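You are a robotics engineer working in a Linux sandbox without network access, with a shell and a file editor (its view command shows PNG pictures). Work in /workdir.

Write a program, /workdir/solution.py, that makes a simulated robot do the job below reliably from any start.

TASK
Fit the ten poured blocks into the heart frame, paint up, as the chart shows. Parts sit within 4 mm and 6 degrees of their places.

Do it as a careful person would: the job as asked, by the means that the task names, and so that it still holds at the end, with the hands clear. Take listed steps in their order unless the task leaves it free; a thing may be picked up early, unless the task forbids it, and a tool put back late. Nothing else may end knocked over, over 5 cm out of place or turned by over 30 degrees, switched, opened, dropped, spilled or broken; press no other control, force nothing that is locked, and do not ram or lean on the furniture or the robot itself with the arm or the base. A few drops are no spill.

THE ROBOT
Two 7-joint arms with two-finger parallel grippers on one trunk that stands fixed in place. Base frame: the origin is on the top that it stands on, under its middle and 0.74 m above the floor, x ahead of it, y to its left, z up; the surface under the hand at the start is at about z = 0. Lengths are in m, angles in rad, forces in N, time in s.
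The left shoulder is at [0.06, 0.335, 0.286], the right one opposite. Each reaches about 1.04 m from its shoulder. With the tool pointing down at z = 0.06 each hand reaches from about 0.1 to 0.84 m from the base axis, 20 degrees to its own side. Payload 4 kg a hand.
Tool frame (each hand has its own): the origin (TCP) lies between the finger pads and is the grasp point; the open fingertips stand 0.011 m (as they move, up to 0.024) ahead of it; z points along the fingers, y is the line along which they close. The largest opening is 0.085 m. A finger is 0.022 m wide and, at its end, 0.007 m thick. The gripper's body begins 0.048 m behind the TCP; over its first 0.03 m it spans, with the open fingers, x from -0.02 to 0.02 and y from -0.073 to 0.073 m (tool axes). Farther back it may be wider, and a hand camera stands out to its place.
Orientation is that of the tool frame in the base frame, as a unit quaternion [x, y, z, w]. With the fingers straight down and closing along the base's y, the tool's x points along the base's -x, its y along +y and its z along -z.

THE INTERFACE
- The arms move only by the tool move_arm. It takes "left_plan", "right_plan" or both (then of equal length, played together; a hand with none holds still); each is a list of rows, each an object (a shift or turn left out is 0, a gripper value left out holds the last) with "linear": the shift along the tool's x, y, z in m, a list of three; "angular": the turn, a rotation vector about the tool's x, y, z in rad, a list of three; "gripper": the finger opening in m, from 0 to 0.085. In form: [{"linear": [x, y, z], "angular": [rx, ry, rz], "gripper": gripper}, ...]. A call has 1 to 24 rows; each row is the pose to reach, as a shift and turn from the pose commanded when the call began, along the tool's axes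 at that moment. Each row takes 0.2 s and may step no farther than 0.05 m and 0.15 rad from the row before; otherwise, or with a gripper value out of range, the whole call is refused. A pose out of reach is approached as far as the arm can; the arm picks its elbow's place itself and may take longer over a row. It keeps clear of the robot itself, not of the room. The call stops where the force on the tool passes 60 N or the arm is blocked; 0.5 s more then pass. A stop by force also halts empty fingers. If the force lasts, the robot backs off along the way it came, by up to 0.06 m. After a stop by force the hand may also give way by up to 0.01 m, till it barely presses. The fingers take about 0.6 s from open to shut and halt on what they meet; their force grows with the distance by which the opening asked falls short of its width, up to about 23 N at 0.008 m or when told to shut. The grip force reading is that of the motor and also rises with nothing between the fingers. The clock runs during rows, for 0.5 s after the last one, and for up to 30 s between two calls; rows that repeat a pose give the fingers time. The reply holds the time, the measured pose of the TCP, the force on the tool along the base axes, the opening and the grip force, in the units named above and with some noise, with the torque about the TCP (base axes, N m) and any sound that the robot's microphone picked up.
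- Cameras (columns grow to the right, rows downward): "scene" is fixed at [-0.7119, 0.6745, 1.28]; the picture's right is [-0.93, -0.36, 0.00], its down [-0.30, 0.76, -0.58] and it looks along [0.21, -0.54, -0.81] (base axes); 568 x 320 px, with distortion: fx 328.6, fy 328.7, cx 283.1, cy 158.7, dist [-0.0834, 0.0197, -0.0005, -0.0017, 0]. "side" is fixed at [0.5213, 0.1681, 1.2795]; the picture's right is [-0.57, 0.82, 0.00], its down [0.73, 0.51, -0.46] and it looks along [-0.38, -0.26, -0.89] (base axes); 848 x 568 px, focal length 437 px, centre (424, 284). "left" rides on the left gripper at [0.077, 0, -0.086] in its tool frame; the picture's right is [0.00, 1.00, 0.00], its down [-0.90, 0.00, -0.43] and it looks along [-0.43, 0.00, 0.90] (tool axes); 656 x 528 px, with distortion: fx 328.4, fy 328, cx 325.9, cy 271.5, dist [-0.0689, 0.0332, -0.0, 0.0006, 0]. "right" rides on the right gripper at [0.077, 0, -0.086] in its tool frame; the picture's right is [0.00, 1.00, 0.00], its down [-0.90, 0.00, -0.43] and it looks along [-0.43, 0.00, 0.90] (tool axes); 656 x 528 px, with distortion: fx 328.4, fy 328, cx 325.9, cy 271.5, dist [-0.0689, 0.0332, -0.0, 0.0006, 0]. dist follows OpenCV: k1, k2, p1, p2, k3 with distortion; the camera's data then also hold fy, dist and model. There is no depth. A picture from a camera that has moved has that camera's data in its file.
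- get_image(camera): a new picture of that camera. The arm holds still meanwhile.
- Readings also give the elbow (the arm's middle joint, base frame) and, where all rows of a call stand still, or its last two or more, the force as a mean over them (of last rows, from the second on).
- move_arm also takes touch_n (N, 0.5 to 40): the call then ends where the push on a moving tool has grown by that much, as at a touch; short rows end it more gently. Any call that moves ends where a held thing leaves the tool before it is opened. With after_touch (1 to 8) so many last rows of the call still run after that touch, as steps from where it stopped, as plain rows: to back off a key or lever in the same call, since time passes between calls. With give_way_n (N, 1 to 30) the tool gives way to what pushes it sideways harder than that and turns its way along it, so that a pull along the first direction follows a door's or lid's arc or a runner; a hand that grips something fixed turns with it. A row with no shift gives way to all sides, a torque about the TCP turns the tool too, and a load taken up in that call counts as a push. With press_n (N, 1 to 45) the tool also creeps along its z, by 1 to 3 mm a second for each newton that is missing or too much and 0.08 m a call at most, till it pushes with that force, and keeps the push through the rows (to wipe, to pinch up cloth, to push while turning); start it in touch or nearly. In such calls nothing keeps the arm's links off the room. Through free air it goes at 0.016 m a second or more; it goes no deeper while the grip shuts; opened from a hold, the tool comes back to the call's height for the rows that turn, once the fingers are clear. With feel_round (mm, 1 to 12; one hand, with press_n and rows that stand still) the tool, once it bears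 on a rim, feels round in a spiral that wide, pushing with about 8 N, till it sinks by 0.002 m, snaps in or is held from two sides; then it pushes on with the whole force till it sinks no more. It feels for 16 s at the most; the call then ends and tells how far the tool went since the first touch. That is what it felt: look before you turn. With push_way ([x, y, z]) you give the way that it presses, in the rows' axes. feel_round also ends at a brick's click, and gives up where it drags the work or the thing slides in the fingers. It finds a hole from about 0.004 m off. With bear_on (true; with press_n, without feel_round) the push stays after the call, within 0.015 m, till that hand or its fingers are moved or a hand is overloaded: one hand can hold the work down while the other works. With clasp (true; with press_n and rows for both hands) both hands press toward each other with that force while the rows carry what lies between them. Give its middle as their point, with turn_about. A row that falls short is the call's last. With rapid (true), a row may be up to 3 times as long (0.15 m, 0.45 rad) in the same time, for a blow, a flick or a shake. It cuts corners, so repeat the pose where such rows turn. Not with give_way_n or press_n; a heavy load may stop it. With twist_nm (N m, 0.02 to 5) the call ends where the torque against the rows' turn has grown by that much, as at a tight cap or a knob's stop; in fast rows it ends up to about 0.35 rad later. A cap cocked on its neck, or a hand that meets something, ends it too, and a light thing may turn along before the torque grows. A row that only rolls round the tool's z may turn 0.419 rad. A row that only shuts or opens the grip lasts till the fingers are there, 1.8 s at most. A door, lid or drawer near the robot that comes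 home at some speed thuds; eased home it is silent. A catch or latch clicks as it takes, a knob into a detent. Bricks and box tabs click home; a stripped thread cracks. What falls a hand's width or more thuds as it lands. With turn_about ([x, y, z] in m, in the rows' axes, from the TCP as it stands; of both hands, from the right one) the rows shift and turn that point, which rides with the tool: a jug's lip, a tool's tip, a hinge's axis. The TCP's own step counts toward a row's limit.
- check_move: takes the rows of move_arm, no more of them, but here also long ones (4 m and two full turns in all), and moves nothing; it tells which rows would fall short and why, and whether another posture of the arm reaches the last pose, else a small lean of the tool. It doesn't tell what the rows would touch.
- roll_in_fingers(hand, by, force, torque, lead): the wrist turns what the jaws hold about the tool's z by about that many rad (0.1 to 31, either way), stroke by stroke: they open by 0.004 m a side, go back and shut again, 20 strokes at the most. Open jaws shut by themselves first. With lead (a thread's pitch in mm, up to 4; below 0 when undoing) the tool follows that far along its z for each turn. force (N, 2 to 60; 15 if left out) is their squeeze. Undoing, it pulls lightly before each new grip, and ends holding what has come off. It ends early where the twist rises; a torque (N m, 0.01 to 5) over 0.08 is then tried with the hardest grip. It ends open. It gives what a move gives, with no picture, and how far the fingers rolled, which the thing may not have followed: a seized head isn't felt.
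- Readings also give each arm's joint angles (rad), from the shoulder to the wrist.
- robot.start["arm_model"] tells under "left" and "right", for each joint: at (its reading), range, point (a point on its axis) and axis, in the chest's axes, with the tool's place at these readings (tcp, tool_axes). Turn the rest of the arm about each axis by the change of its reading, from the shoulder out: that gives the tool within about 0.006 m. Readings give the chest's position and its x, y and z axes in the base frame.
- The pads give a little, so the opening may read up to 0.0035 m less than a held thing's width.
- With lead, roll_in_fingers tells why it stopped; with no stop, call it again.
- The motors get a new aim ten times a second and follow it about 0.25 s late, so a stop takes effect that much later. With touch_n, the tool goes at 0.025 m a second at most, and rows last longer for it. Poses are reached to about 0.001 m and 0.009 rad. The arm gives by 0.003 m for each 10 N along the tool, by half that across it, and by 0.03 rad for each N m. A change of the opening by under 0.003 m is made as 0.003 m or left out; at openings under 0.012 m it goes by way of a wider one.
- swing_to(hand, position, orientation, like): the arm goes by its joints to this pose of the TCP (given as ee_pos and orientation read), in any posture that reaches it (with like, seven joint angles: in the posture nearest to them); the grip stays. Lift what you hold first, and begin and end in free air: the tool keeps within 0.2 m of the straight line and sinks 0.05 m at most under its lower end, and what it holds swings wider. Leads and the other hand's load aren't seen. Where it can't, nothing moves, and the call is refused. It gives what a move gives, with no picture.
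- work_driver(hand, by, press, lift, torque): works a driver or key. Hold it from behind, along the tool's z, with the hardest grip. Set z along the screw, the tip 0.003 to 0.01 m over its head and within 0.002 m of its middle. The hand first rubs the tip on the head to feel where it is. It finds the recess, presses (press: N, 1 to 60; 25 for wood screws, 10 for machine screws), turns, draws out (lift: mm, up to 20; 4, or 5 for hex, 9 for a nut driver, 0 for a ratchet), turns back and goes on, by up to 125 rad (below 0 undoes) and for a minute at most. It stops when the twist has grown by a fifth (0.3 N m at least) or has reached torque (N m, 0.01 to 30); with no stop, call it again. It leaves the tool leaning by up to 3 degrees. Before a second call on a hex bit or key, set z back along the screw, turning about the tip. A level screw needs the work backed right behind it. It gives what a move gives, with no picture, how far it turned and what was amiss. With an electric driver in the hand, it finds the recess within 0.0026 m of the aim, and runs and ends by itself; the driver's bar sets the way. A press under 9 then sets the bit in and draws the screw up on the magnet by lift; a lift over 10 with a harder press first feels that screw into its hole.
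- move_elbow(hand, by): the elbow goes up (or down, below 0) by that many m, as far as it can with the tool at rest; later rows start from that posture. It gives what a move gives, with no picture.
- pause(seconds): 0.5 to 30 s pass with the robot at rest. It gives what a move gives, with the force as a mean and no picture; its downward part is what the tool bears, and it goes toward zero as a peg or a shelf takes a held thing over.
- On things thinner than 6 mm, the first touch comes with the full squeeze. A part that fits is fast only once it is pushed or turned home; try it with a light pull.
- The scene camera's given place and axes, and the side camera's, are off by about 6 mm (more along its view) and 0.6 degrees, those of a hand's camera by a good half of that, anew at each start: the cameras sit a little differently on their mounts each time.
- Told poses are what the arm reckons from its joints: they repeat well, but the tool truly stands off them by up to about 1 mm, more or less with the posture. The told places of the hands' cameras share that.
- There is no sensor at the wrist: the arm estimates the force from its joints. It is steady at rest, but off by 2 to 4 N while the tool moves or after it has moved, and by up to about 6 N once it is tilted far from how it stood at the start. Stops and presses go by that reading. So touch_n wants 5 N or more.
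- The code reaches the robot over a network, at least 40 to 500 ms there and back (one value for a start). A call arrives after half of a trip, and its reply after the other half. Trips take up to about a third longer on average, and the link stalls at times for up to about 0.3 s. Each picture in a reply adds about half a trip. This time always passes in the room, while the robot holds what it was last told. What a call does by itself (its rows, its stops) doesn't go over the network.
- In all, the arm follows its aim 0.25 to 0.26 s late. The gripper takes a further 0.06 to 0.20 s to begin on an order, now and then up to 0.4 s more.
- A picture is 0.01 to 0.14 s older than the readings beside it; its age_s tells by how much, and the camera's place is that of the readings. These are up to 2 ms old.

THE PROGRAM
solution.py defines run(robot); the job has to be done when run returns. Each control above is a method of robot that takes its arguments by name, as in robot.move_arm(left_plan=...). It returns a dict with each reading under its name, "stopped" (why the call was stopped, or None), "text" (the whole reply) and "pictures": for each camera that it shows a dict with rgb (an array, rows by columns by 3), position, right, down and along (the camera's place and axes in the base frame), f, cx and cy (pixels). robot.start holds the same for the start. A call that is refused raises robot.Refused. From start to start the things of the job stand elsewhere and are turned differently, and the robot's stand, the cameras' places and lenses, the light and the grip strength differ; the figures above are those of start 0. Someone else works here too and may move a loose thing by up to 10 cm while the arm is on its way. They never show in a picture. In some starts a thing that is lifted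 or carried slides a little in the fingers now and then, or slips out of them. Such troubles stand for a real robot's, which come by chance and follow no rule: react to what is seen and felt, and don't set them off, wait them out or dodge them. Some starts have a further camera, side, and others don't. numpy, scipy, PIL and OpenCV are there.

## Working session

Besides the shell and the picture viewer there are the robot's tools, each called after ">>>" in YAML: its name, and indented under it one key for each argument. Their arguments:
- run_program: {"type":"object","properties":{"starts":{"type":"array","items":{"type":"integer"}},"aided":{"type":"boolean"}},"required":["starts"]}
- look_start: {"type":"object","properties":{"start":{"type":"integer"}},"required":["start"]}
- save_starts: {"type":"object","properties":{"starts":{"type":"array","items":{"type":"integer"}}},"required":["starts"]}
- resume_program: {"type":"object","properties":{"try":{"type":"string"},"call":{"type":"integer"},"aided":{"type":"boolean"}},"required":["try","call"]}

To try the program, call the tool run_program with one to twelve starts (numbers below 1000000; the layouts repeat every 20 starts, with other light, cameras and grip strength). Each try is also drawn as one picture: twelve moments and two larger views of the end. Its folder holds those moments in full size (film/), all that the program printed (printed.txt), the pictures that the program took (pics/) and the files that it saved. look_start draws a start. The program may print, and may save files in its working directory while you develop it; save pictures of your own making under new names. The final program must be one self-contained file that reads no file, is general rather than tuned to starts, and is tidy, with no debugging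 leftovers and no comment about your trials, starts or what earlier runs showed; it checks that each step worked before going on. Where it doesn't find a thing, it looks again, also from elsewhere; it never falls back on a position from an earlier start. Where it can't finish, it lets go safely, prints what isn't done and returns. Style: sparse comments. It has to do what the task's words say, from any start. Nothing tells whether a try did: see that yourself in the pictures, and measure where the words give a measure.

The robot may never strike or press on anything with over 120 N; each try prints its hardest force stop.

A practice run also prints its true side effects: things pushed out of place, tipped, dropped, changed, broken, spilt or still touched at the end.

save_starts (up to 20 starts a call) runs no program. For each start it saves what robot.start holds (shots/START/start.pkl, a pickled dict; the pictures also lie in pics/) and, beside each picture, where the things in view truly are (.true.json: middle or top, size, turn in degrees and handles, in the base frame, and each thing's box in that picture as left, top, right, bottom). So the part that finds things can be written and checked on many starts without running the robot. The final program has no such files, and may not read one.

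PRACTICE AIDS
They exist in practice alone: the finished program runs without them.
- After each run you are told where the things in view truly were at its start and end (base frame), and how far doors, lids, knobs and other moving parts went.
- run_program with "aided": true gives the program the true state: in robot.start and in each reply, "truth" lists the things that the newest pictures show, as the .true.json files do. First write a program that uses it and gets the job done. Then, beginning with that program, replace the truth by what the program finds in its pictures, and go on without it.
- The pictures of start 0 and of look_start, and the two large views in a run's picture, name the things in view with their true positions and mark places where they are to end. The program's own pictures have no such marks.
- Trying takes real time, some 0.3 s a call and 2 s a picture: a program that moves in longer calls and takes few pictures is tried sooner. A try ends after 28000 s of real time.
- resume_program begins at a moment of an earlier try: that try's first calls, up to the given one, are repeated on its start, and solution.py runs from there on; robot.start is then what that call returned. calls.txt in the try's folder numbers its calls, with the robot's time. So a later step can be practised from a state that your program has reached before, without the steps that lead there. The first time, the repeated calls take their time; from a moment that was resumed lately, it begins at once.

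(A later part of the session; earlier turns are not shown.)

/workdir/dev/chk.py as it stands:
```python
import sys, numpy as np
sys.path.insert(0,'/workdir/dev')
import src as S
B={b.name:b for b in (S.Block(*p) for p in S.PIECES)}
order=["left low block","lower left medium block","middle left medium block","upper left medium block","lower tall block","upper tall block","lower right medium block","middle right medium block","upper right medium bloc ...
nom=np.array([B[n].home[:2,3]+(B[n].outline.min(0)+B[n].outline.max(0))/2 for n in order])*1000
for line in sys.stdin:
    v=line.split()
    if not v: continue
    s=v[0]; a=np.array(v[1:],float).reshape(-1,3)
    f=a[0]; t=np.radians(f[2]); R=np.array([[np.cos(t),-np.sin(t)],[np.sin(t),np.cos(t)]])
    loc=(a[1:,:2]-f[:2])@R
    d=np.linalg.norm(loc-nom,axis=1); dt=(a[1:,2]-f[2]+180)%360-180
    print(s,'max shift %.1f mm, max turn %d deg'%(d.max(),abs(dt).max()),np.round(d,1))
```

```bash
cd /workdir && python3 dev/chk.py <<'EOF' | cut -c1-40
470 387 -201 -87 409 -127 -87 357 -166 -87 407 -163 -87 444 -161 -87 354 -202 -87 425 -199 -87 359 -239 -87 406 -237 -87 446 -235 -87 417 -272 -87
471 384 -79 -90 409 -6 -90 355 -42 -90 405 -41 -91 443 -41 -90 350 -79 -89 422 -79 -89 355 -116 -89 401 -116 -89 441 -115 -89 410 -151 -89
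472 374 -228 -93 403 -157 -93 347 -189 -93 398 -192 -93 436 -194 -93 340 -226 -93 411 -231 -93 343 -263 -93 389 -266 -93 428 -268 -94 395 -302 -93
473 382 -136 5 308 -117 5 348 -168 5 343 -117 5 340 -80 5 386 -170 5 379 -98 5 422 -161 5 418 -116 6 414 -76 5 452 -104 6
474 268 -148 -88 291 -74 -88 238 -112 -87 289 -110 -88 326 -108 -88 234 -149 -88 306 -147 -87 238 -185 -88 287 -184 -88 326 -183 -88 297 -219 -88
475 368 -100 -90 394 -28 -90 339 -64 -90 390 -64 -90 427 -63 -90 333 -100 -90 405 -100 -90 339 -137 -90 385 -137 -90 424 -137 -90 394 -173 -90
476 354 -175 -83 371 -100 -83 322 -142 -83 372 -136 -83 409 -132 -83 320 -179 -83 392 -171 -83 329 -216 -83 375 -210 -83 415 -205 -84 388 -244 -83
477 308 -201 4 235 -180 4 274 -232 3 270 -181 4 268 -144 4 311 -235 4 306 -163 4 347 -229 4 344 -182 4 342 -142 4 379 -171 4
478 405 -11 85 373 -81 85 430 -50 85 380 -46 84 343 -42 85 439 -14 85 367 -7 85 438 23 85 391 28 86 352 31 85 386 64 85
479 321 -121 -168 398 -131 -168 352 -85 -169 362 -135 -168 370 -172 -168 314 -88 -168 330 -158 -168 279 -99 -168 288 -145 -168 297 -184 -169 256 -161 -168
EOF
awk '{print $4}' runs/026_start474/calls.txt | sort | uniq -c
```

```text
470 max shift 2.0 mm, max turn 0 deg [1.
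471 max shift 2.3 mm, max turn 1 deg [1.
472 max shift 2.1 mm, max turn 1 deg [1.
473 max shift 2.7 mm, max turn 1 deg [0.
474 max shift 2.4 mm, max turn 1 deg [1.
475 max shift 2.0 mm, max turn 0 deg [0.
476 max shift 2.0 mm, max turn 1 deg [1.
477 max shift 2.5 mm, max turn 1 deg [0.
478 max shift 2.7 mm, max turn 1 deg [1.
479 max shift 2.2 mm, max turn 1 deg [1.
    216 check_move
     89 get_image
    174 move_arm
      6 move_elbow
      2 swing_to
```

>>> run_program:
  starts: [480,481,482,483,484,485,486,487,488,489]

```text
start 480: the program ran to its end; ended at 463 s after 285 calls; force stops 0; side effects: none; picture: runs/027_start480/film.png
truly, at the start (base frame, m): heart frame middle [0.368, -0.21, 0.015], turned -89.0 degrees; low poured block middle [0.455, -0.499, 0.01], turned 166.0 degrees; medium poured block middle [0.221, 0.171, 0.016], turned -110.0 degrees; medium poured block middle [0.374, -0.555, 0.016], turned -150.0 degrees; medium poured block middle [0.367, -0.036, 0.016], turned 33.0 degrees; tall poured block middle [0.22, -0.533, 0.021], turned 31.0 degrees; tall poured block middle [0.253, 0.0, 0.021], turned 22.0 degrees; medium poured block middle [0.198, -0.219, 0.016], turned -139.0 degrees; medium poured block middle [0.46, -0.012, 0.016], turned 109.0 degrees; medium poured block middle [0.3, -0.466, 0.016], turned 18.0 degrees; low poured block middle [0.546, 0.095, 0.01], turned -70.0 degrees; heart chart middle [0.631, -0.199, 0.133], turned -90.0 degrees
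truly, at the end (base frame, m): heart frame middle [0.368, -0.21, 0.015], turned -89.0 degrees; low poured block middle [0.392, -0.137, 0.03], turned -90.0 degrees; medium poured block middle [0.339, -0.174, 0.036], turned -89.0 degrees; medium poured block middle [0.389, -0.173, 0.036], turned -90.0 degrees; medium poured block middle [0.427, -0.172, 0.036], turned -90.0 degrees; tall poured block middle [0.333, -0.21, 0.041], turned -89.0 degrees; tall poured block middle [0.405, -0.211, 0.041], turned -89.0 degrees; medium poured block middle [0.338, -0.248, 0.036], turned -89.0 degrees; medium poured block middle [0.384, -0.247, 0.036], turned -89.0 degrees; medium poured block middle [0.425, -0.246, 0.036], turned -90.0 degrees; low poured block middle [0.394, -0.282, 0.03], turned -89.0 degrees; heart chart middle [0.631, -0.199, 0.133], turned -90.0 degrees
lower tall block: the fingers did not close on the block's faces
lower tall block: the lift was cut short
All ten blocks are in their places.

start 481: the program ran to its end; ended at 367 s after 223 calls; force stops 0; side effects: none; picture: runs/027_start481/film.png
truly, at the start (base frame, m): heart frame middle [0.368, 0.1, 0.015], turned -90.0 degrees; low poured block middle [0.111, -0.069, 0.01], turned -146.0 degrees; medium poured block middle [0.16, 0.245, 0.016], turned 140.0 degrees; medium poured block middle [0.542, -0.174, 0.016], turned 123.0 degrees; medium poured block middle [0.44, 0.302, 0.016], turned 71.0 degrees; tall poured block middle [0.365, -0.103, 0.021], turned -102.0 degrees; tall poured block middle [0.323, 0.516, 0.021], turned 18.0 degrees; medium poured block middle [0.161, 0.111, 0.016], turned 172.0 degrees; medium poured block middle [0.287, 0.331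, 0.016], turned 26.0 degrees; medium poured block middle [0.278, -0.176, 0.016], turned 136.0 degrees; low poured block middle [0.535, 0.449, 0.01], turned -162.0 degrees; heart chart middle [0.617, 0.115, 0.133], turned -94.0 degrees
truly, at the end (base frame, m): heart frame middle [0.368, 0.1, 0.015], turned -90.0 degrees; low poured block middle [0.393, 0.172, 0.03], turned -90.0 degrees; medium poured block middle [0.339, 0.137, 0.036], turned -90.0 degrees; medium poured block middle [0.39, 0.137, 0.036], turned -91.0 degrees; medium poured block middle [0.427, 0.137, 0.036], turned -90.0 degrees; tall poured block middle [0.334, 0.1, 0.041], turned -89.0 degrees; tall poured block middle [0.405, 0.101, 0.041], turned -90.0 degrees; medium poured block middle [0.338, 0.064, 0.036], turned -90.0 degrees; medium poured block middle [0.384, 0.063, 0.036], turned -90.0 degrees; medium poured block middle [0.424, 0.063, 0.036], turned -90.0 degrees; low poured block middle [0.393, 0.027, 0.03], turned -90.0 degrees; heart chart middle [0.617, 0.115, 0.133], turned -94.0 degrees; red collar middle [0.278, -0.525, 0.006], turned -90.0 degrees; steel stopper middle [0.411, -0.514, 0.04], turned -90.0 degrees; yellow collar middle [0.268, -0.46, 0.006], turned -90.0 degrees; teal collar middle [0.341, -0.525, 0.006], turned -90.0 degrees
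All ten blocks are in their places.

start 482: the program ran to its end; ended at 406 s after 230 calls; force stops 0; side effects: none; picture: runs/027_start482/film.png
truly, at the start (base frame, m): heart frame middle [0.388, -0.176, 0.015], turned 13.0 degrees; low poured block middle [0.44, -0.405, 0.01], turned -32.0 degrees; medium poured block middle [0.135, -0.008, 0.016], turned -121.0 degrees; medium poured block middle [0.294, -0.531, 0.016], turned 60.0 degrees; medium poured block middle [0.273, 0.007, 0.016], turned 37.0 degrees; tall poured block middle [0.094, -0.454, 0.021], turned -1.0 degrees; tall poured block middle [0.164, 0.119, 0.021], turned -139.0 degrees; medium poured block middle [0.499, -0.518, 0.016], turned 130.0 degrees; medium poured block middle [0.276, 0.097, 0.016], turned 67.0 degrees; medium poured block middle [0.341, -0.443, 0.016], turned -139.0 degrees; low poured block middle [0.516, 0.131, 0.01], turned 167.0 degrees; heart chart middle [0.632, -0.2, 0.133], turned -90.0 degrees
truly, at the end (base frame, m): heart frame middle [0.388, -0.176, 0.015], turned 13.0 degrees; low poured block middle [0.311, -0.167, 0.03], turned 12.0 degrees; medium poured block middle [0.358, -0.212, 0.036], turned 13.0 degrees; medium poured block middle [0.347, -0.163, 0.036], turned 12.0 degrees; medium poured block middle [0.339, -0.126, 0.036], turned 12.0 degrees; tall poured block middle [0.395, -0.209, 0.041], turned 13.0 degrees; tall poured block middle [0.379, -0.139, 0.041], turned 13.0 degrees; medium poured block middle [0.431, -0.197, 0.036], turned 13.0 degrees; medium poured block middle [0.42, -0.152, 0.036], turned 14.0 degrees; medium poured block middle [0.411, -0.113, 0.036], turned 13.0 degrees; low poured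 block middle [0.453, -0.135, 0.03], turned 13.0 degrees; heart chart middle [0.632, -0.2, 0.133], turned -90.0 degrees
middle right medium block: the move was cut short
lower tall block: the lift was cut short
All ten blocks are in their places.

start 483: the program ran to its end; ended at 438 s after 249 calls; force stops 0; side effects: none; picture: runs/027_start483/film.png
truly, at the start (base frame, m): heart frame middle [0.39, -0.202, 0.015], turned -90.0 degrees; low poured block middle [0.488, -0.407, 0.01], turned -12.0 degrees; medium poured block middle [0.217, 0.139, 0.016], turned -47.0 degrees; medium poured block middle [0.332, -0.438, 0.016], turned 71.0 degrees; medium poured block middle [0.203, -0.173, 0.016], turned 75.0 degrees; tall poured block middle [0.191, -0.483, 0.021], turned -52.0 degrees; tall poured block middle [0.393, -0.042, 0.021], turned 89.0 degrees; medium poured block middle [0.172, -0.353, 0.016], turned 13.0 degrees; medium poured block middle [0.144, 0.031, 0.016], turned -6.0 degrees; medium poured block middle [0.308, -0.367, 0.016], turned 167.0 degrees; low poured block middle [0.419, 0.148, 0.01], turned -136.0 degrees; heart chart middle [0.619, -0.125, 0.133], turned -90.0 degrees
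truly, at the end (base frame, m): heart frame middle [0.39, -0.202, 0.015], turned -90.0 degrees; low poured block middle [0.416, -0.129, 0.03], turned -91.0 degrees; medium poured block middle [0.362, -0.164, 0.036], turned -90.0 degrees; medium poured block middle [0.412, -0.165, 0.036], turned -91.0 degrees; medium poured block middle [0.449, -0.165, 0.036], turned -90.0 degrees; tall poured block middle [0.357, -0.202, 0.041], turned -91.0 degrees; tall poured block middle [0.428, -0.202, 0.041], turned -90.0 degrees; medium poured block middle [0.361, -0.238, 0.036], turned -91.0 degrees; medium poured block middle [0.407, -0.239, 0.036], turned -90.0 degrees; medium poured block middle [0.447, -0.239, 0.036], turned -90.0 degrees; low poured block middle [0.415, -0.274, 0.03], turned -90.0 degrees; heart chart middle [0.619, -0.125, 0.133], turned -90.0 degrees
right low block: the fingers did not close on the block's faces
All ten blocks are in their places.

start 484: the program ran to its end; ended at 413 s after 250 calls; force stops 0; side effects: none; picture: runs/027_start484/film.png
truly, at the start (base frame, m): heart frame middle [0.332, 0.003, 0.015], turned -94.0 degrees; low poured block middle [0.366, -0.19, 0.01], turned 172.0 degrees; medium poured block middle [0.33, 0.338, 0.016], turned -119.0 degrees; medium poured block middle [0.563, -0.27, 0.016], turned -160.0 degrees; medium poured block middle [0.299, 0.195, 0.016], turned 91.0 degrees; tall poured block middle [0.428, -0.373, 0.021], turned -64.0 degrees; tall poured block middle [0.094, -0.088, 0.021], turned -107.0 degrees; medium poured block middle [0.12, -0.177, 0.016], turned 117.0 degrees; medium poured block middle [0.098, 0.184, 0.016], turned -27.0 degrees; medium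 poured block middle [0.435, -0.268, 0.016], turned -155.0 degrees; low poured block middle [0.422, 0.278, 0.01], turned 174.0 degrees; heart chart middle [0.586, -0.008, 0.133], turned -90.0 degrees
truly, at the end (base frame, m): heart frame middle [0.332, 0.003, 0.015], turned -94.0 degrees; low poured block middle [0.362, 0.073, 0.03], turned -94.0 degrees; medium poured block middle [0.305, 0.042, 0.036], turned -94.0 degrees; medium poured block middle [0.356, 0.039, 0.036], turned -94.0 degrees; medium poured block middle [0.394, 0.035, 0.036], turned -94.0 degrees; tall poured block middle [0.298, 0.005, 0.041], turned -94.0 degrees; tall poured block middle [0.369, 0.001, 0.041], turned -94.0 degrees; medium poured block middle [0.299, -0.032, 0.036], turned -94.0 degrees; medium poured block middle [0.346, -0.035, 0.036], turned -93.0 degrees; medium poured block middle [0.386, -0.037, 0.036], turned -94.0 degrees; low poured block middle [0.352, -0.071, 0.03], turned -94.0 degrees; heart chart middle [0.586, -0.008, 0.133], turned -90.0 degrees
All ten blocks are in their places.

start 485: the program ran to its end; ended at 480 s after 312 calls; force stops 0; side effects: none; picture: runs/027_start485/film.png
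truly, at the start (base frame, m): heart frame middle [0.343, -0.065, 0.015], turned -87.0 degrees; low poured block middle [0.308, -0.355, 0.01], turned -138.0 degrees; medium poured block middle [0.403, 0.33, 0.016], turned -69.0 degrees; medium poured block middle [0.41, -0.302, 0.016], turned 47.0 degrees; medium poured block middle [0.219, 0.11, 0.016], turned -152.0 degrees; tall poured block middle [0.119, -0.179, 0.021], turned -153.0 degrees; tall poured block middle [0.097, 0.087, 0.021], turned -174.0 degrees; medium poured block middle [0.002, -0.179, 0.016], turned -108.0 degrees; medium poured block middle [0.019, 0.127, 0.016], turned 130.0 degrees; medium poured block middle [0.302, -0.253, 0.016], turned 101.0 degrees; low poured block middle [0.405, 0.198, 0.01], turned 165.0 degrees; heart chart middle [0.578, -0.038, 0.133], turned -89.0 degrees
truly, at the end (base frame, m): heart frame middle [0.343, -0.065, 0.015], turned -87.0 degrees; low poured block middle [0.365, 0.009, 0.03], turned -88.0 degrees; medium poured block middle [0.313, -0.029, 0.036], turned -88.0 degrees; medium poured block middle [0.363, -0.027, 0.036], turned -88.0 degrees; medium poured block middle [0.401, -0.025, 0.036], turned -88.0 degrees; tall poured block middle [0.308, -0.066, 0.041], turned -87.0 degrees; tall poured block middle [0.381, -0.064, 0.041], turned -87.0 degrees; medium poured block middle [0.314, -0.103, 0.036], turned -87.0 degrees; medium poured block middle [0.361, -0.101, 0.036], turned -87.0 degrees; medium poured block middle [0.401, -0.099, 0.036], turned -87.0 degrees; low poured block middle [0.372, -0.136, 0.03], turned -87.0 degrees; heart chart middle [0.578, -0.038, 0.133], turned -89.0 degrees
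right low block: the block has been moved
lower right medium block: the move was cut short
All ten blocks are in their places.

start 486: the program ran to its end; ended at 443 s after 268 calls; force stops 0; side effects: none; picture: runs/027_start486/film.png
truly, at the start (base frame, m): heart frame middle [0.402, -0.107, 0.015], turned -92.0 degrees; low poured block middle [0.507, -0.391, 0.01], turned 177.0 degrees; medium poured block middle [0.223, 0.148, 0.016], turned -149.0 degrees; medium poured block middle [0.376, -0.451, 0.016], turned -6.0 degrees; medium poured block middle [0.377, 0.228, 0.016], turned 42.0 degrees; tall poured block middle [0.257, -0.378, 0.021], turned 46.0 degrees; tall poured block middle [0.12, 0.009, 0.021], turned 13.0 degrees; medium poured block middle [0.139, -0.18, 0.016], turned 138.0 degrees; medium poured block middle [0.476, 0.254, 0.016], turned 146.0 degrees; medium poured block middle [0.331, -0.279, 0.016], turned 16.0 degrees; low poured block middle [0.427, 0.084, 0.01], turned -40.0 degrees; heart chart middle [0.629, -0.043, 0.133], turned -91.0 degrees
truly, at the end (base frame, m): heart frame middle [0.402, -0.107, 0.015], turned -92.0 degrees; low poured block middle [0.43, -0.036, 0.03], turned -92.0 degrees; medium poured block middle [0.374, -0.07, 0.036], turned -92.0 degrees; medium poured block middle [0.425, -0.071, 0.036], turned -92.0 degrees; medium poured block middle [0.463, -0.072, 0.036], turned -92.0 degrees; tall poured block middle [0.367, -0.106, 0.041], turned -92.0 degrees; tall poured block middle [0.439, -0.109, 0.041], turned -92.0 degrees; medium poured block middle [0.371, -0.143, 0.036], turned -92.0 degrees; medium poured block middle [0.417, -0.145, 0.036], turned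 -91.0 degrees; medium poured block middle [0.457, -0.146, 0.036], turned -93.0 degrees; low poured block middle [0.425, -0.18, 0.03], turned -92.0 degrees; heart chart middle [0.629, -0.043, 0.133], turned -91.0 degrees
lower tall block: the move was cut short
All ten blocks are in their places.

start 487: the program ran to its end; ended at 556 s after 336 calls; force stops 0; side effects: none; picture: runs/027_start487/film.png
truly, at the start (base frame, m): heart frame middle [0.41, -0.207, 0.015], turned -92.0 degrees; low poured block middle [0.392, -0.446, 0.01], turned 19.0 degrees; medium poured block middle [0.27, 0.014, 0.016], turned -18.0 degrees; medium poured block middle [0.534, -0.551, 0.016], turned 78.0 degrees; medium poured block middle [0.265, 0.187, 0.016], turned -53.0 degrees; tall poured block middle [0.213, -0.439, 0.021], turned 153.0 degrees; tall poured block middle [0.234, -0.137, 0.021], turned -161.0 degrees; medium poured block middle [0.169, -0.296, 0.016], turned -166.0 degrees; medium poured block middle [0.509, 0.147, 0.016], turned 158.0 degrees; medium poured block middle [0.29, -0.379, 0.016], turned -12.0 degrees; low poured block middle [0.453, 0.004, 0.01], turned 169.0 degrees; heart chart middle [0.628, -0.234, 0.133], turned -90.0 degrees
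truly, at the end (base frame, m): heart frame middle [0.41, -0.207, 0.015], turned -92.0 degrees; low poured block middle [0.439, -0.136, 0.03], turned -92.0 degrees; medium poured block middle [0.383, -0.17, 0.036], turned -93.0 degrees; medium poured block middle [0.434, -0.171, 0.036], turned -92.0 degrees; medium poured block middle [0.471, -0.174, 0.036], turned -92.0 degrees; tall poured block middle [0.377, -0.206, 0.041], turned -92.0 degrees; tall poured block middle [0.448, -0.209, 0.041], turned -92.0 degrees; medium poured block middle [0.379, -0.244, 0.036], turned -92.0 degrees; medium poured block middle [0.425, -0.245, 0.036], turned -92.0 degrees; medium poured block middle [0.465, -0.246, 0.036], turned -93.0 degrees; low poured block middle [0.433, -0.281, 0.03], turned -92.0 degrees; heart chart middle [0.628, -0.234, 0.133], turned -90.0 degrees
left low block: the fingers did not close on the block's faces
upper right medium block: the lift was cut short
upper right medium block: the lift was cut short
lower tall block: the move was cut short
All ten blocks are in their places.

start 488: the program ran to its end; ended at 473 s after 256 calls; force stops 0; side effects: none; picture: runs/027_start488/film.png
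truly, at the start (base frame, m): heart frame middle [0.293, -0.085, 0.015], turned 80.0 degrees; low poured block middle [0.386, -0.462, 0.01], turned 145.0 degrees; medium poured block middle [0.095, 0.15, 0.016], turned 105.0 degrees; medium poured block middle [0.178, -0.282, 0.016], turned 172.0 degrees; medium poured block middle [0.211, 0.131, 0.016], turned 24.0 degrees; tall poured block middle [0.249, -0.406, 0.021], turned 137.0 degrees; tall poured block middle [0.335, 0.26, 0.021], turned 25.0 degrees; medium poured block middle [0.096, -0.064, 0.016], turned -174.0 degrees; medium poured block middle [0.25, 0.284, 0.016], turned -167.0 degrees; medium poured block middle [0.345, -0.288, 0.016], turned 149.0 degrees; low poured block middle [0.318, 0.125, 0.01], turned -177.0 degrees; heart chart middle [0.526, -0.07, 0.133], turned -90.0 degrees
truly, at the end (base frame, m): heart frame middle [0.293, -0.085, 0.015], turned 80.0 degrees; low poured block middle [0.256, -0.152, 0.03], turned 80.0 degrees; medium poured block middle [0.315, -0.127, 0.036], turned 79.0 degrees; medium poured block middle [0.265, -0.118, 0.036], turned 79.0 degrees; medium poured block middle [0.228, -0.111, 0.036], turned 79.0 degrees; tall poured block middle [0.327, -0.092, 0.041], turned 80.0 degrees; tall poured block middle [0.256, -0.078, 0.041], turned 79.0 degrees; medium poured block middle [0.33, -0.054, 0.036], turned 80.0 degrees; medium poured block middle [0.284, -0.046, 0.036], turned 80.0 degrees; medium poured block middle [0.245, -0.039, 0.036], turned 80.0 degrees; low poured block middle [0.282, -0.01, 0.03], turned 80.0 degrees; heart chart middle [0.526, -0.07, 0.133], turned -90.0 degrees
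lower left medium block: the block has been moved
All ten blocks are in their places.

start 489: the program ran to its end; ended at 684 s after 370 calls; force stops 0; side effects: none; picture: runs/027_start489/film.png
truly, at the start (base frame, m): heart frame middle [0.328, -0.122, 0.015], turned -114.0 degrees; low poured block middle [0.535, -0.435, 0.01], turned -21.0 degrees; medium poured block middle [0.24, 0.083, 0.016], turned 80.0 degrees; medium poured block middle [0.29, -0.342, 0.016], turned -174.0 degrees; medium poured block middle [0.337, 0.133, 0.016], turned 146.0 degrees; tall poured block middle [0.372, -0.38, 0.021], turned -163.0 degrees; tall poured block middle [0.135, -0.049, 0.021], turned 174.0 degrees; medium poured block middle [0.188, -0.337, 0.016], turned 173.0 degrees; medium poured block middle [0.15, 0.108, 0.016], turned 75.0 degrees; medium poured block middle [0.297, -0.481, 0.016], turned 52.0 degrees; low poured block middle [0.429, 0.11, 0.01], turned -16.0 degrees; heart chart middle [0.582, -0.15, 0.133], turned -90.0 degrees
truly, at the end (base frame, m): heart frame middle [0.328, -0.122, 0.015], turned -114.0 degrees; low poured block middle [0.381, -0.066, 0.03], turned -114.0 degrees; medium poured block middle [0.317, -0.077, 0.036], turned -114.0 degrees; medium poured block middle [0.363, -0.097, 0.036], turned -114.0 degrees; medium poured block middle [0.397, -0.113, 0.036], turned -114.0 degrees; tall poured block middle [0.296, -0.108, 0.041], turned -114.0 degrees; tall poured block middle [0.362, -0.136, 0.041], turned -114.0 degrees; medium poured block middle [0.287, -0.143, 0.036], turned -114.0 degrees; medium poured block middle [0.329, -0.162, 0.036], turned -114.0 degrees; medium poured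 block middle [0.365, -0.178, 0.036], turned -114.0 degrees; low poured block middle [0.322, -0.198, 0.03], turned -114.0 degrees; heart chart middle [0.582, -0.15, 0.133], turned -90.0 degrees
upper left medium block: the move was cut short
upper right medium block: the lift was cut short
upper right medium block: the move was cut short
All ten blocks are in their places.
```

```bash
cd /workdir && md5sum solution.py && wc -l solution.py && ls runs | tail -12 && ls runs/027_start489 && grep -n "#" solution.py | head -60
```

```text
361b32d2f9a8bc6d172318942e58c1a2  solution.py
1910 solution.py
026_start478
026_start479
027_start480
027_start481
027_start482
027_start483
027_start484
027_start485
027_start486
027_start487
027_start488
027_start489
calls.txt
film
film.png
pics
printed.txt
solution.py
21:# The puzzle, in the frame's axes: origin in the middle of its top, y toward the lobes.
26:DRIP = 10 * MM  # how far the paint has run down the sides
28:# A cut is its y in the middle of the strip (mm) and its slope.
42:# The chart, in its own axes: origin in the middle of the drawn heart, z out of the card.
163:# A way to pinch a block: the line of closing, the width along it, and the area for the pads.
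195:        # It can be pinched by its sides, by top and bottom, or by two opposite edges.
635:    # Rounds of the search: poses kept, copies of each, blur in cells, spacing of points in mm, tries.
734:# A stance is the tool's x, y, z, its yaw (unwound), its lean about the line of closing and its roll.
949:WORK_RADIUS = 0.53  # farther from the frame, things belong to other work
950:# How far a block's pose may stray from the one expected: three shifts and three turns.
1090:        # A held block hides and shades those under it, so only a very good match counts then.
1147:        # A face that is seen aslant also matches with the mirrored tilt, which sinks the block in its support.
1218:# A block's pose as it is let go, the one in which it comes to rest, and the fingers' opening for that.
1264:            # A block that stands on a corner and falls onto a finger tends to roll off the wrong way.
1281:    # Moving and looking
1357:    # Finding the things
1468:    # Choosing a grasp
1553:        # From an end face a block can be turned paint up in one go; from the other sides it has to tip.
1584:    # Handling a block
```

View /workdir/runs/027_start489/film.png

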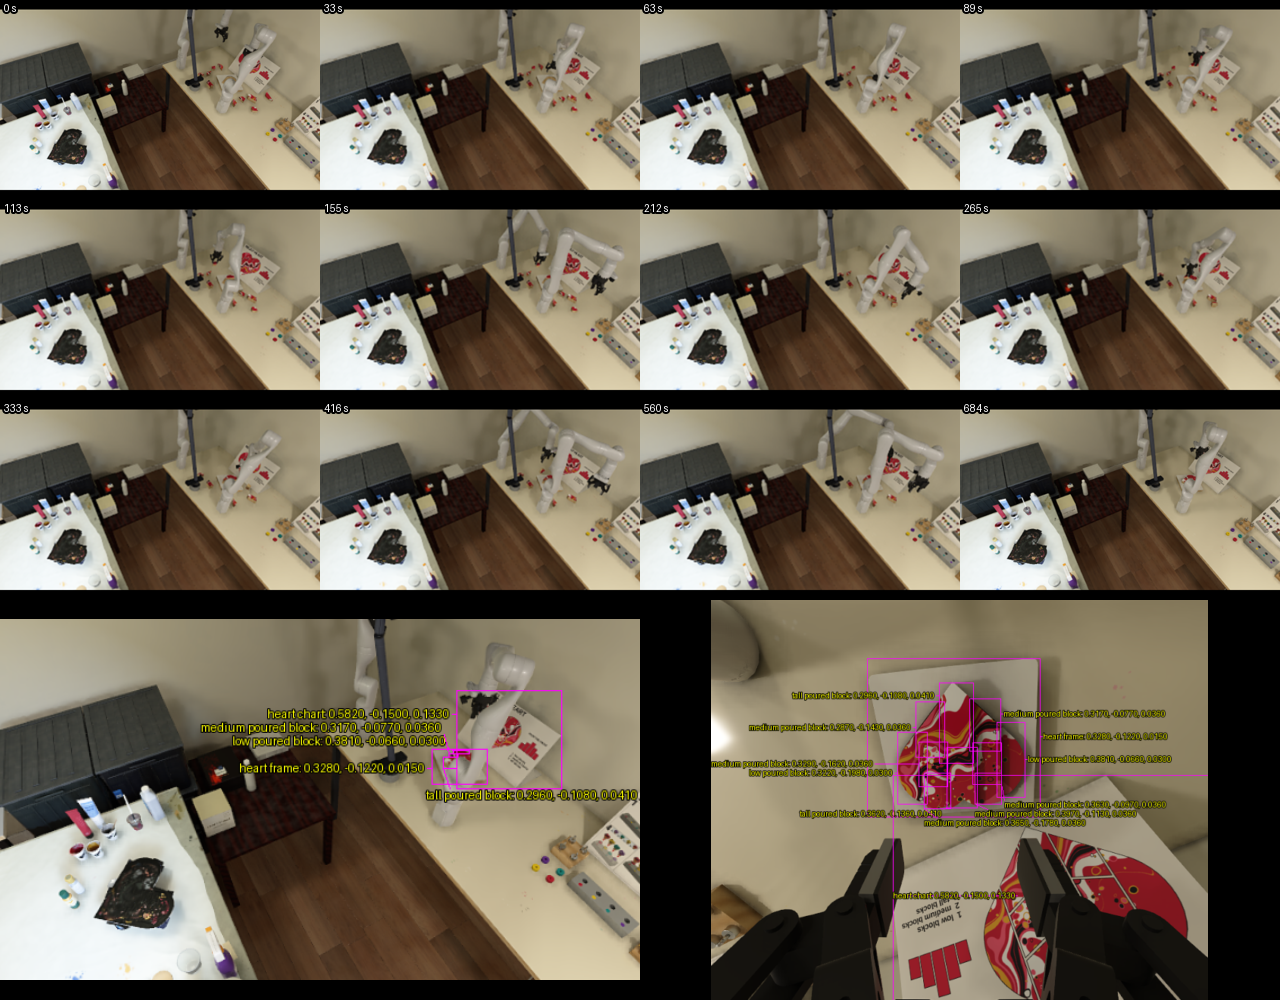

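>>> run_program:
  starts: [510,511,512,513,514,515,516,517,518,519]
  aided: false

```text
start 510: the program ran to its end; ended at 609 s after 352 calls; force stops 0; side effects: none; picture: runs/028_start510/film.png
truly, at the start (base frame, m): heart frame middle [0.387, -0.201, 0.015], turned -87.0 degrees; low poured block middle [0.397, -0.378, 0.01], turned -105.0 degrees; medium poured block middle [0.216, 0.053, 0.016], turned 127.0 degrees; medium poured block middle [0.47, -0.464, 0.016], turned -83.0 degrees; medium poured block middle [0.368, 0.039, 0.016], turned -174.0 degrees; tall poured block middle [0.145, -0.504, 0.021], turned 24.0 degrees; tall poured block middle [0.19, -0.239, 0.021], turned -11.0 degrees; medium poured block middle [0.317, -0.504, 0.016], turned 46.0 degrees; medium poured block middle [0.231, -0.059, 0.016], turned 164.0 degrees; medium poured block middle [0.276, -0.409, 0.016], turned 47.0 degrees; low poured block middle [0.444, 0.012, 0.01], turned -177.0 degrees; heart chart middle [0.63, -0.209, 0.133], turned -91.0 degrees
truly, at the end (base frame, m): heart frame middle [0.387, -0.201, 0.015], turned -87.0 degrees; low poured block middle [0.409, -0.127, 0.03], turned -87.0 degrees; medium poured block middle [0.356, -0.166, 0.036], turned -87.0 degrees; medium poured block middle [0.406, -0.163, 0.036], turned -87.0 degrees; medium poured block middle [0.444, -0.161, 0.036], turned -87.0 degrees; tall poured block middle [0.354, -0.204, 0.041], turned -87.0 degrees; tall poured block middle [0.425, -0.198, 0.041], turned -88.0 degrees; medium poured block middle [0.36, -0.24, 0.036], turned -86.0 degrees; medium poured block middle [0.406, -0.237, 0.036], turned -86.0 degrees; medium poured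 block middle [0.446, -0.235, 0.036], turned -87.0 degrees; low poured block middle [0.417, -0.272, 0.03], turned -87.0 degrees; heart chart middle [0.63, -0.209, 0.133], turned -91.0 degrees
left low block: the block has been moved
lower tall block: the move was cut short
All ten blocks are in their places.

start 511: the program ran to its end; ended at 490 s after 273 calls; force stops 0; side effects: none; picture: runs/028_start511/film.png
truly, at the start (base frame, m): heart frame middle [0.384, -0.079, 0.015], turned -90.0 degrees; low poured block middle [0.466, -0.308, 0.01], turned -28.0 degrees; medium poured block middle [0.153, 0.136, 0.016], turned 4.0 degrees; medium poured block middle [0.153, -0.283, 0.016], turned -158.0 degrees; medium poured block middle [0.367, 0.089, 0.016], turned 68.0 degrees; tall poured block middle [0.351, -0.307, 0.021], turned 73.0 degrees; tall poured block middle [0.197, -0.121, 0.021], turned -174.0 degrees; medium poured block middle [0.241, -0.389, 0.016], turned -9.0 degrees; medium poured block middle [0.196, -0.034, 0.016], turned 64.0 degrees; medium poured block middle [0.254, -0.27, 0.016], turned 56.0 degrees; low poured block middle [0.426, 0.202, 0.01], turned -19.0 degrees; heart chart middle [0.633, -0.092, 0.133], turned -90.0 degrees
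truly, at the end (base frame, m): heart frame middle [0.384, -0.079, 0.015], turned -90.0 degrees; low poured block middle [0.409, -0.006, 0.03], turned -90.0 degrees; medium poured block middle [0.355, -0.042, 0.036], turned -89.0 degrees; medium poured block middle [0.405, -0.042, 0.036], turned -90.0 degrees; medium poured block middle [0.443, -0.042, 0.036], turned -90.0 degrees; tall poured block middle [0.35, -0.079, 0.041], turned -89.0 degrees; tall poured block middle [0.422, -0.078, 0.041], turned -90.0 degrees; medium poured block middle [0.355, -0.115, 0.036], turned -90.0 degrees; medium poured block middle [0.4, -0.116, 0.036], turned -90.0 degrees; medium poured block middle [0.44, -0.115, 0.036], turned -90.0 degrees; low poured block middle [0.41, -0.151, 0.03], turned -89.0 degrees; heart chart middle [0.633, -0.092, 0.133], turned -90.0 degrees
middle left medium block: the block has been moved
All ten blocks are in their places.

start 512: the program ran to its end; ended at 477 s after 244 calls; force stops 0; side effects: none; picture: runs/028_start512/film.png
truly, at the start (base frame, m): heart frame middle [0.374, -0.228, 0.015], turned -93.0 degrees; low poured block middle [0.572, -0.508, 0.01], turned 31.0 degrees; medium poured block middle [0.403, 0.177, 0.016], turned 119.0 degrees; medium poured block middle [0.224, -0.453, 0.016], turned -139.0 degrees; medium poured block middle [0.168, -0.038, 0.016], turned -118.0 degrees; tall poured block middle [0.424, -0.418, 0.021], turned 76.0 degrees; tall poured block middle [0.188, -0.169, 0.021], turned 8.0 degrees; medium poured block middle [0.21, -0.357, 0.016], turned 23.0 degrees; medium poured block middle [0.45, 0.065, 0.016], turned -164.0 degrees; medium poured block middle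 [0.293, -0.413, 0.016], turned -173.0 degrees; low poured block middle [0.327, -0.062, 0.01], turned 85.0 degrees; heart chart middle [0.631, -0.211, 0.133], turned -89.0 degrees; steel stopper middle [0.475, -0.756, 0.04], turned -90.0 degrees; steel stopper middle [0.411, -0.756, 0.04], turned -90.0 degrees; drilled block middle [0.443, -0.785, 0.019], turned -90.0 degrees
truly, at the end (base frame, m): heart frame middle [0.374, -0.228, 0.015], turned -93.0 degrees; low poured block middle [0.404, -0.157, 0.03], turned -93.0 degrees; medium poured block middle [0.347, -0.189, 0.036], turned -94.0 degrees; medium poured block middle [0.398, -0.192, 0.036], turned -93.0 degrees; medium poured block middle [0.435, -0.194, 0.036], turned -93.0 degrees; tall poured block middle [0.339, -0.226, 0.041], turned -93.0 degrees; tall poured block middle [0.412, -0.23, 0.041], turned -93.0 degrees; medium poured block middle [0.342, -0.263, 0.036], turned -93.0 degrees; medium poured block middle [0.388, -0.266, 0.036], turned -93.0 degrees; medium poured block middle [0.428, -0.268, 0.036], turned -93.0 degrees; low poured block middle [0.395, -0.302, 0.03], turned -93.0 degrees; heart chart middle [0.631, -0.211, 0.133], turned -89.0 degrees
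All ten blocks are in their places.

start 513: the program ran to its end; ended at 512 s after 298 calls; force stops 0; side effects: none; picture: runs/028_start513/film.png
truly, at the start (base frame, m): heart frame middle [0.383, -0.136, 0.015], turned 5.0 degrees; low poured block middle [0.552, -0.423, 0.01], turned -86.0 degrees; medium poured block middle [0.215, 0.184, 0.016], turned -40.0 degrees; medium poured block middle [0.283, -0.376, 0.016], turned 92.0 degrees; medium poured block middle [0.304, 0.084, 0.016], turned 86.0 degrees; tall poured block middle [0.184, -0.362, 0.021], turned 32.0 degrees; tall poured block middle [0.204, -0.117, 0.021], turned -179.0 degrees; medium poured block middle [0.103, -0.133, 0.016], turned -41.0 degrees; medium poured block middle [0.551, 0.145, 0.016], turned -82.0 degrees; medium poured block middle [0.297, -0.295, 0.016], turned -138.0 degrees; low poured block middle [0.462, 0.094, 0.01], turned -15.0 degrees; heart chart middle [0.627, -0.113, 0.133], turned -91.0 degrees
truly, at the end (base frame, m): heart frame middle [0.383, -0.136, 0.015], turned 5.0 degrees; low poured block middle [0.308, -0.117, 0.03], turned 5.0 degrees; medium poured block middle [0.348, -0.168, 0.036], turned 5.0 degrees; medium poured block middle [0.344, -0.117, 0.036], turned 6.0 degrees; medium poured block middle [0.341, -0.079, 0.036], turned 6.0 degrees; tall poured block middle [0.386, -0.17, 0.041], turned 5.0 degrees; tall poured block middle [0.379, -0.098, 0.041], turned 6.0 degrees; medium poured block middle [0.422, -0.162, 0.036], turned 6.0 degrees; medium poured block middle [0.418, -0.116, 0.036], turned 6.0 degrees; medium poured block middle [0.414, -0.077, 0.036], turned 6.0 degrees; low poured block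 middle [0.452, -0.104, 0.03], turned 6.0 degrees; heart chart middle [0.627, -0.113, 0.133], turned -91.0 degrees
left low block: the block is not where it was
lower right medium block: the lift was cut short
All ten blocks are in their places.

start 514: the program ran to its end; ended at 502 s after 444 calls; force stops 0; side effects: none; picture: runs/028_start514/film.png
truly, at the start (base frame, m): heart frame middle [0.268, -0.148, 0.015], turned -88.0 degrees; low poured block middle [0.346, -0.492, 0.01], turned 76.0 degrees; medium poured block middle [0.153, 0.148, 0.016], turned -153.0 degrees; medium poured block middle [0.493, -0.406, 0.016], turned 155.0 degrees; medium poured block middle [0.189, 0.008, 0.016], turned -78.0 degrees; tall poured block middle [0.282, -0.388, 0.021], turned 122.0 degrees; tall poured block middle [0.283, 0.078, 0.021], turned -99.0 degrees; medium poured block middle [0.029, -0.2, 0.016], turned -76.0 degrees; medium poured block middle [0.384, 0.234, 0.016], turned -33.0 degrees; medium poured block middle [0.392, -0.414, 0.016], turned -90.0 degrees; low poured block middle [0.435, 0.14, 0.01], turned 77.0 degrees; heart chart middle [0.511, -0.133, 0.133], turned -90.0 degrees
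truly, at the end (base frame, m): heart frame middle [0.268, -0.148, 0.015], turned -88.0 degrees; low poured block middle [0.29, -0.074, 0.03], turned -88.0 degrees; medium poured block middle [0.238, -0.112, 0.036], turned -88.0 degrees; medium poured block middle [0.289, -0.11, 0.036], turned -88.0 degrees; medium poured block middle [0.326, -0.108, 0.036], turned -88.0 degrees; tall poured block middle [0.234, -0.15, 0.041], turned -88.0 degrees; tall poured block middle [0.306, -0.147, 0.041], turned -88.0 degrees; medium poured block middle [0.24, -0.186, 0.036], turned -87.0 degrees; medium poured block middle [0.287, -0.184, 0.036], turned -87.0 degrees; medium poured block middle [0.326, -0.182, 0.036], turned -88.0 degrees; low poured block middle [0.297, -0.219, 0.03], turned -87.0 degrees; heart chart middle [0.511, -0.133, 0.133], turned -90.0 degrees
All ten blocks are in their places.

start 515: the program ran to its end; ended at 425 s after 271 calls; force stops 0; side effects: none; picture: runs/028_start515/film.png
truly, at the start (base frame, m): heart frame middle [0.368, -0.1, 0.015], turned -90.0 degrees; low poured block middle [0.174, -0.247, 0.01], turned -164.0 degrees; medium poured block middle [0.176, 0.156, 0.016], turned -137.0 degrees; medium poured block middle [0.259, -0.35, 0.016], turned -11.0 degrees; medium poured block middle [0.247, 0.07, 0.016], turned -101.0 degrees; tall poured block middle [0.18, -0.125, 0.021], turned 28.0 degrees; tall poured block middle [0.424, 0.201, 0.021], turned 102.0 degrees; medium poured block middle [0.334, -0.256, 0.016], turned -67.0 degrees; medium poured block middle [0.163, 0.063, 0.016], turned -5.0 degrees; medium poured block middle [0.454, -0.303, 0.016], turned -150.0 degrees;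 low poured block middle [0.437, 0.095, 0.01], turned -142.0 degrees; heart chart middle [0.612, -0.106, 0.133], turned -88.0 degrees
truly, at the end (base frame, m): heart frame middle [0.368, -0.1, 0.015], turned -90.0 degrees; low poured block middle [0.394, -0.028, 0.03], turned -91.0 degrees; medium poured block middle [0.34, -0.063, 0.036], turned -90.0 degrees; medium poured block middle [0.39, -0.063, 0.036], turned -91.0 degrees; medium poured block middle [0.427, -0.063, 0.036], turned -91.0 degrees; tall poured block middle [0.333, -0.1, 0.041], turned -90.0 degrees; tall poured block middle [0.406, -0.1, 0.041], turned -90.0 degrees; medium poured block middle [0.338, -0.137, 0.036], turned -90.0 degrees; medium poured block middle [0.385, -0.137, 0.036], turned -90.0 degrees; medium poured block middle [0.425, -0.137, 0.036], turned -91.0 degrees; low poured block middle [0.393, -0.173, 0.03], turned -90.0 degrees; heart chart middle [0.612, -0.106, 0.133], turned -88.0 degrees; yellow collar middle [0.268, -0.66, 0.006], turned -90.0 degrees; steel stopper middle [0.411, -0.656, 0.04], turned -90.0 degrees; purple collar middle [0.333, -0.655, 0.006], turned -90.0 degrees; red collar middle [0.278, -0.725, 0.006], turned -90.0 degrees
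left low block: the block sits badly in the fingers
upper left medium block: the move was cut short
All ten blocks are in their places.

start 516: the program ran to its end; ended at 463 s after 274 calls; force stops 0; side effects: none; picture: runs/028_start516/film.png
truly, at the start (base frame, m): heart frame middle [0.354, -0.175, 0.015], turned -83.0 degrees; low poured block middle [0.379, -0.51, 0.01], turned -65.0 degrees; medium poured block middle [0.234, 0.167, 0.016], turned -108.0 degrees; medium poured block middle [0.222, -0.516, 0.016], turned 112.0 degrees; medium poured block middle [0.298, 0.001, 0.016], turned 79.0 degrees; tall poured block middle [0.197, -0.367, 0.021], turned 140.0 degrees; tall poured block middle [0.112, 0.038, 0.021], turned -141.0 degrees; medium poured block middle [0.175, -0.137, 0.016], turned -137.0 degrees; medium poured block middle [0.358, 0.138, 0.016], turned -126.0 degrees; medium poured block middle [0.297, -0.423, 0.016], turned -101.0 degrees; low poured block middle [0.502, 0.137, 0.01], turned -97.0 degrees; heart chart middle [0.582, -0.15, 0.133], turned -90.0 degrees
truly, at the end (base frame, m): heart frame middle [0.354, -0.175, 0.015], turned -83.0 degrees; low poured block middle [0.371, -0.1, 0.03], turned -84.0 degrees; medium poured block middle [0.321, -0.142, 0.036], turned -83.0 degrees; medium poured block middle [0.371, -0.136, 0.036], turned -84.0 degrees; medium poured block middle [0.408, -0.132, 0.036], turned -84.0 degrees; tall poured block middle [0.321, -0.179, 0.041], turned -83.0 degrees; tall poured block middle [0.391, -0.171, 0.041], turned -83.0 degrees; medium poured block middle [0.328, -0.216, 0.036], turned -83.0 degrees; medium poured block middle [0.375, -0.21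, 0.036], turned -83.0 degrees; medium poured block middle [0.414, -0.205, 0.036], turned -83.0 degrees; low poured block middle [0.388, -0.244, 0.03], turned -83.0 degrees; heart chart middle [0.582, -0.15, 0.133], turned -90.0 degrees
lower tall block: the lift was cut short
All ten blocks are in their places.

start 517: the program ran to its end; ended at 357 s after 238 calls; force stops 0; side effects: none; picture: runs/028_start517/film.png
truly, at the start (base frame, m): heart frame middle [0.308, -0.201, 0.015], turned 4.0 degrees; low poured block middle [0.472, -0.462, 0.01], turned 13.0 degrees; medium poured block middle [0.34, 0.108, 0.016], turned -151.0 degrees; medium poured block middle [0.302, -0.374, 0.016], turned 71.0 degrees; medium poured block middle [0.472, -0.032, 0.016], turned 60.0 degrees; tall poured block middle [0.362, -0.52, 0.021], turned 88.0 degrees; tall poured block middle [0.257, 0.044, 0.021], turned 9.0 degrees; medium poured block middle [0.254, -0.599, 0.016], turned -56.0 degrees; medium poured block middle [0.195, 0.192, 0.016], turned -52.0 degrees; medium poured block middle [0.197, -0.434, 0.016], turned 74.0 degrees; low poured block middle [0.566, 0.086, 0.01], turned -49.0 degrees; heart chart middle [0.623, -0.236, 0.133], turned -91.0 degrees
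truly, at the end (base frame, m): heart frame middle [0.308, -0.201, 0.015], turned 4.0 degrees; low poured block middle [0.235, -0.181, 0.03], turned 3.0 degrees; medium poured block middle [0.273, -0.232, 0.036], turned 3.0 degrees; medium poured block middle [0.271, -0.181, 0.036], turned 3.0 degrees; medium poured block middle [0.268, -0.144, 0.036], turned 3.0 degrees; tall poured block middle [0.31, -0.236, 0.041], turned 4.0 degrees; tall poured block middle [0.306, -0.163, 0.041], turned 3.0 degrees; medium poured block middle [0.347, -0.228, 0.036], turned 3.0 degrees; medium poured block middle [0.344, -0.182, 0.036], turned 4.0 degrees; medium poured block middle [0.341, -0.142, 0.036], turned 3.0 degrees; low poured block middle [0.379, -0.171, 0.03], turned 4.0 degrees; heart chart middle [0.623, -0.236, 0.133], turned -91.0 degrees
upper right medium block: the block is not where it was
All ten blocks are in their places.

start 518: the program ran to its end; ended at 486 s after 252 calls; force stops 0; side effects: none; picture: runs/028_start518/film.png
truly, at the start (base frame, m): heart frame middle [0.405, -0.011, 0.015], turned 85.0 degrees; low poured block middle [0.483, -0.26, 0.01], turned 174.0 degrees; medium poured block middle [0.179, -0.029, 0.016], turned -49.0 degrees; medium poured block middle [0.37, -0.418, 0.016], turned -159.0 degrees; medium poured block middle [0.314, 0.144, 0.016], turned 94.0 degrees; tall poured block middle [0.194, -0.354, 0.021], turned -94.0 degrees; tall poured block middle [0.221, 0.099, 0.021], turned 24.0 degrees; medium poured block middle [0.174, -0.18, 0.016], turned -137.0 degrees; medium poured block middle [0.393, 0.308, 0.016], turned 180.0 degrees; medium poured block middle [0.378, -0.205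, 0.016], turned 166.0 degrees; low poured block middle [0.279, 0.225, 0.01], turned -62.0 degrees; heart chart middle [0.632, 0.0, 0.133], turned -90.0 degrees
truly, at the end (base frame, m): heart frame middle [0.405, -0.011, 0.015], turned 85.0 degrees; low poured block middle [0.373, -0.081, 0.03], turned 85.0 degrees; medium poured block middle [0.43, -0.05, 0.036], turned 85.0 degrees; medium poured block middle [0.38, -0.046, 0.036], turned 84.0 degrees; medium poured block middle [0.343, -0.043, 0.036], turned 85.0 degrees; tall poured block middle [0.438, -0.015, 0.041], turned 85.0 degrees; tall poured block middle [0.367, -0.007, 0.041], turned 85.0 degrees; medium poured block middle [0.438, 0.024, 0.036], turned 85.0 degrees; medium poured block middle [0.392, 0.028, 0.036], turned 86.0 degrees; medium poured block middle [0.352, 0.031, 0.036], turned 85.0 degrees; low poured block middle [0.386, 0.064, 0.03], turned 85.0 degrees; heart chart middle [0.632, 0.0, 0.133], turned -90.0 degrees; yellow collar middle [0.268, -0.56, 0.006], turned -90.0 degrees; red collar middle [0.278, -0.625, 0.006], turned -90.0 degrees; steel stopper middle [0.411, -0.556, 0.04], turned -90.0 degrees; purple collar middle [0.333, -0.555, 0.006], turned -90.0 degrees
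right low block: the lift was cut short
middle left medium block: the move was cut short
All ten blocks are in their places.

start 519: the program ran to its end; ended at 455 s after 261 calls; force stops 0; side effects: none; picture: runs/028_start519/film.png
truly, at the start (base frame, m): heart frame middle [0.321, -0.121, 0.015], turned -168.0 degrees; low poured block middle [0.516, -0.398, 0.01], turned 162.0 degrees; medium poured block middle [0.148, 0.103, 0.016], turned -146.0 degrees; medium poured block middle [0.174, -0.367, 0.016], turned 101.0 degrees; medium poured block middle [0.462, 0.267, 0.016], turned 41.0 degrees; tall poured block middle [0.36, -0.309, 0.021], turned -150.0 degrees; tall poured block middle [0.264, 0.084, 0.021], turned -19.0 degrees; medium poured block middle [0.259, -0.388, 0.016], turned 72.0 degrees; medium poured block middle [0.308, 0.242, 0.016], turned 29.0 degrees; medium poured block middle [0.181, -0.287, 0.016], turned -57.0 degrees; low poured block middle [0.411, 0.107, 0.01], turned -162.0 degrees; heart chart middle [0.582, -0.1, 0.133], turned -90.0 degrees
truly, at the end (base frame, m): heart frame middle [0.321, -0.121, 0.015], turned -168.0 degrees; low poured block middle [0.396, -0.13, 0.03], turned -168.0 degrees; medium poured block middle [0.351, -0.085, 0.036], turned -168.0 degrees; medium poured block middle [0.361, -0.136, 0.036], turned -169.0 degrees; medium poured block middle [0.369, -0.172, 0.036], turned -168.0 degrees; tall poured block middle [0.314, -0.088, 0.041], turned -168.0 degrees; tall poured block middle [0.329, -0.158, 0.041], turned -168.0 degrees; medium poured block middle [0.28, -0.099, 0.036], turned -168.0 degrees; medium poured block middle [0.289, -0.145, 0.036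], turned -168.0 degrees; medium poured block middle [0.298, -0.184, 0.036], turned -168.0 degrees; low poured block middle [0.256, -0.161, 0.03], turned -168.0 degrees; heart chart middle [0.582, -0.1, 0.133], turned -90.0 degrees
right low block: the fingers did not close on the block's faces
All ten blocks are in their places.
```

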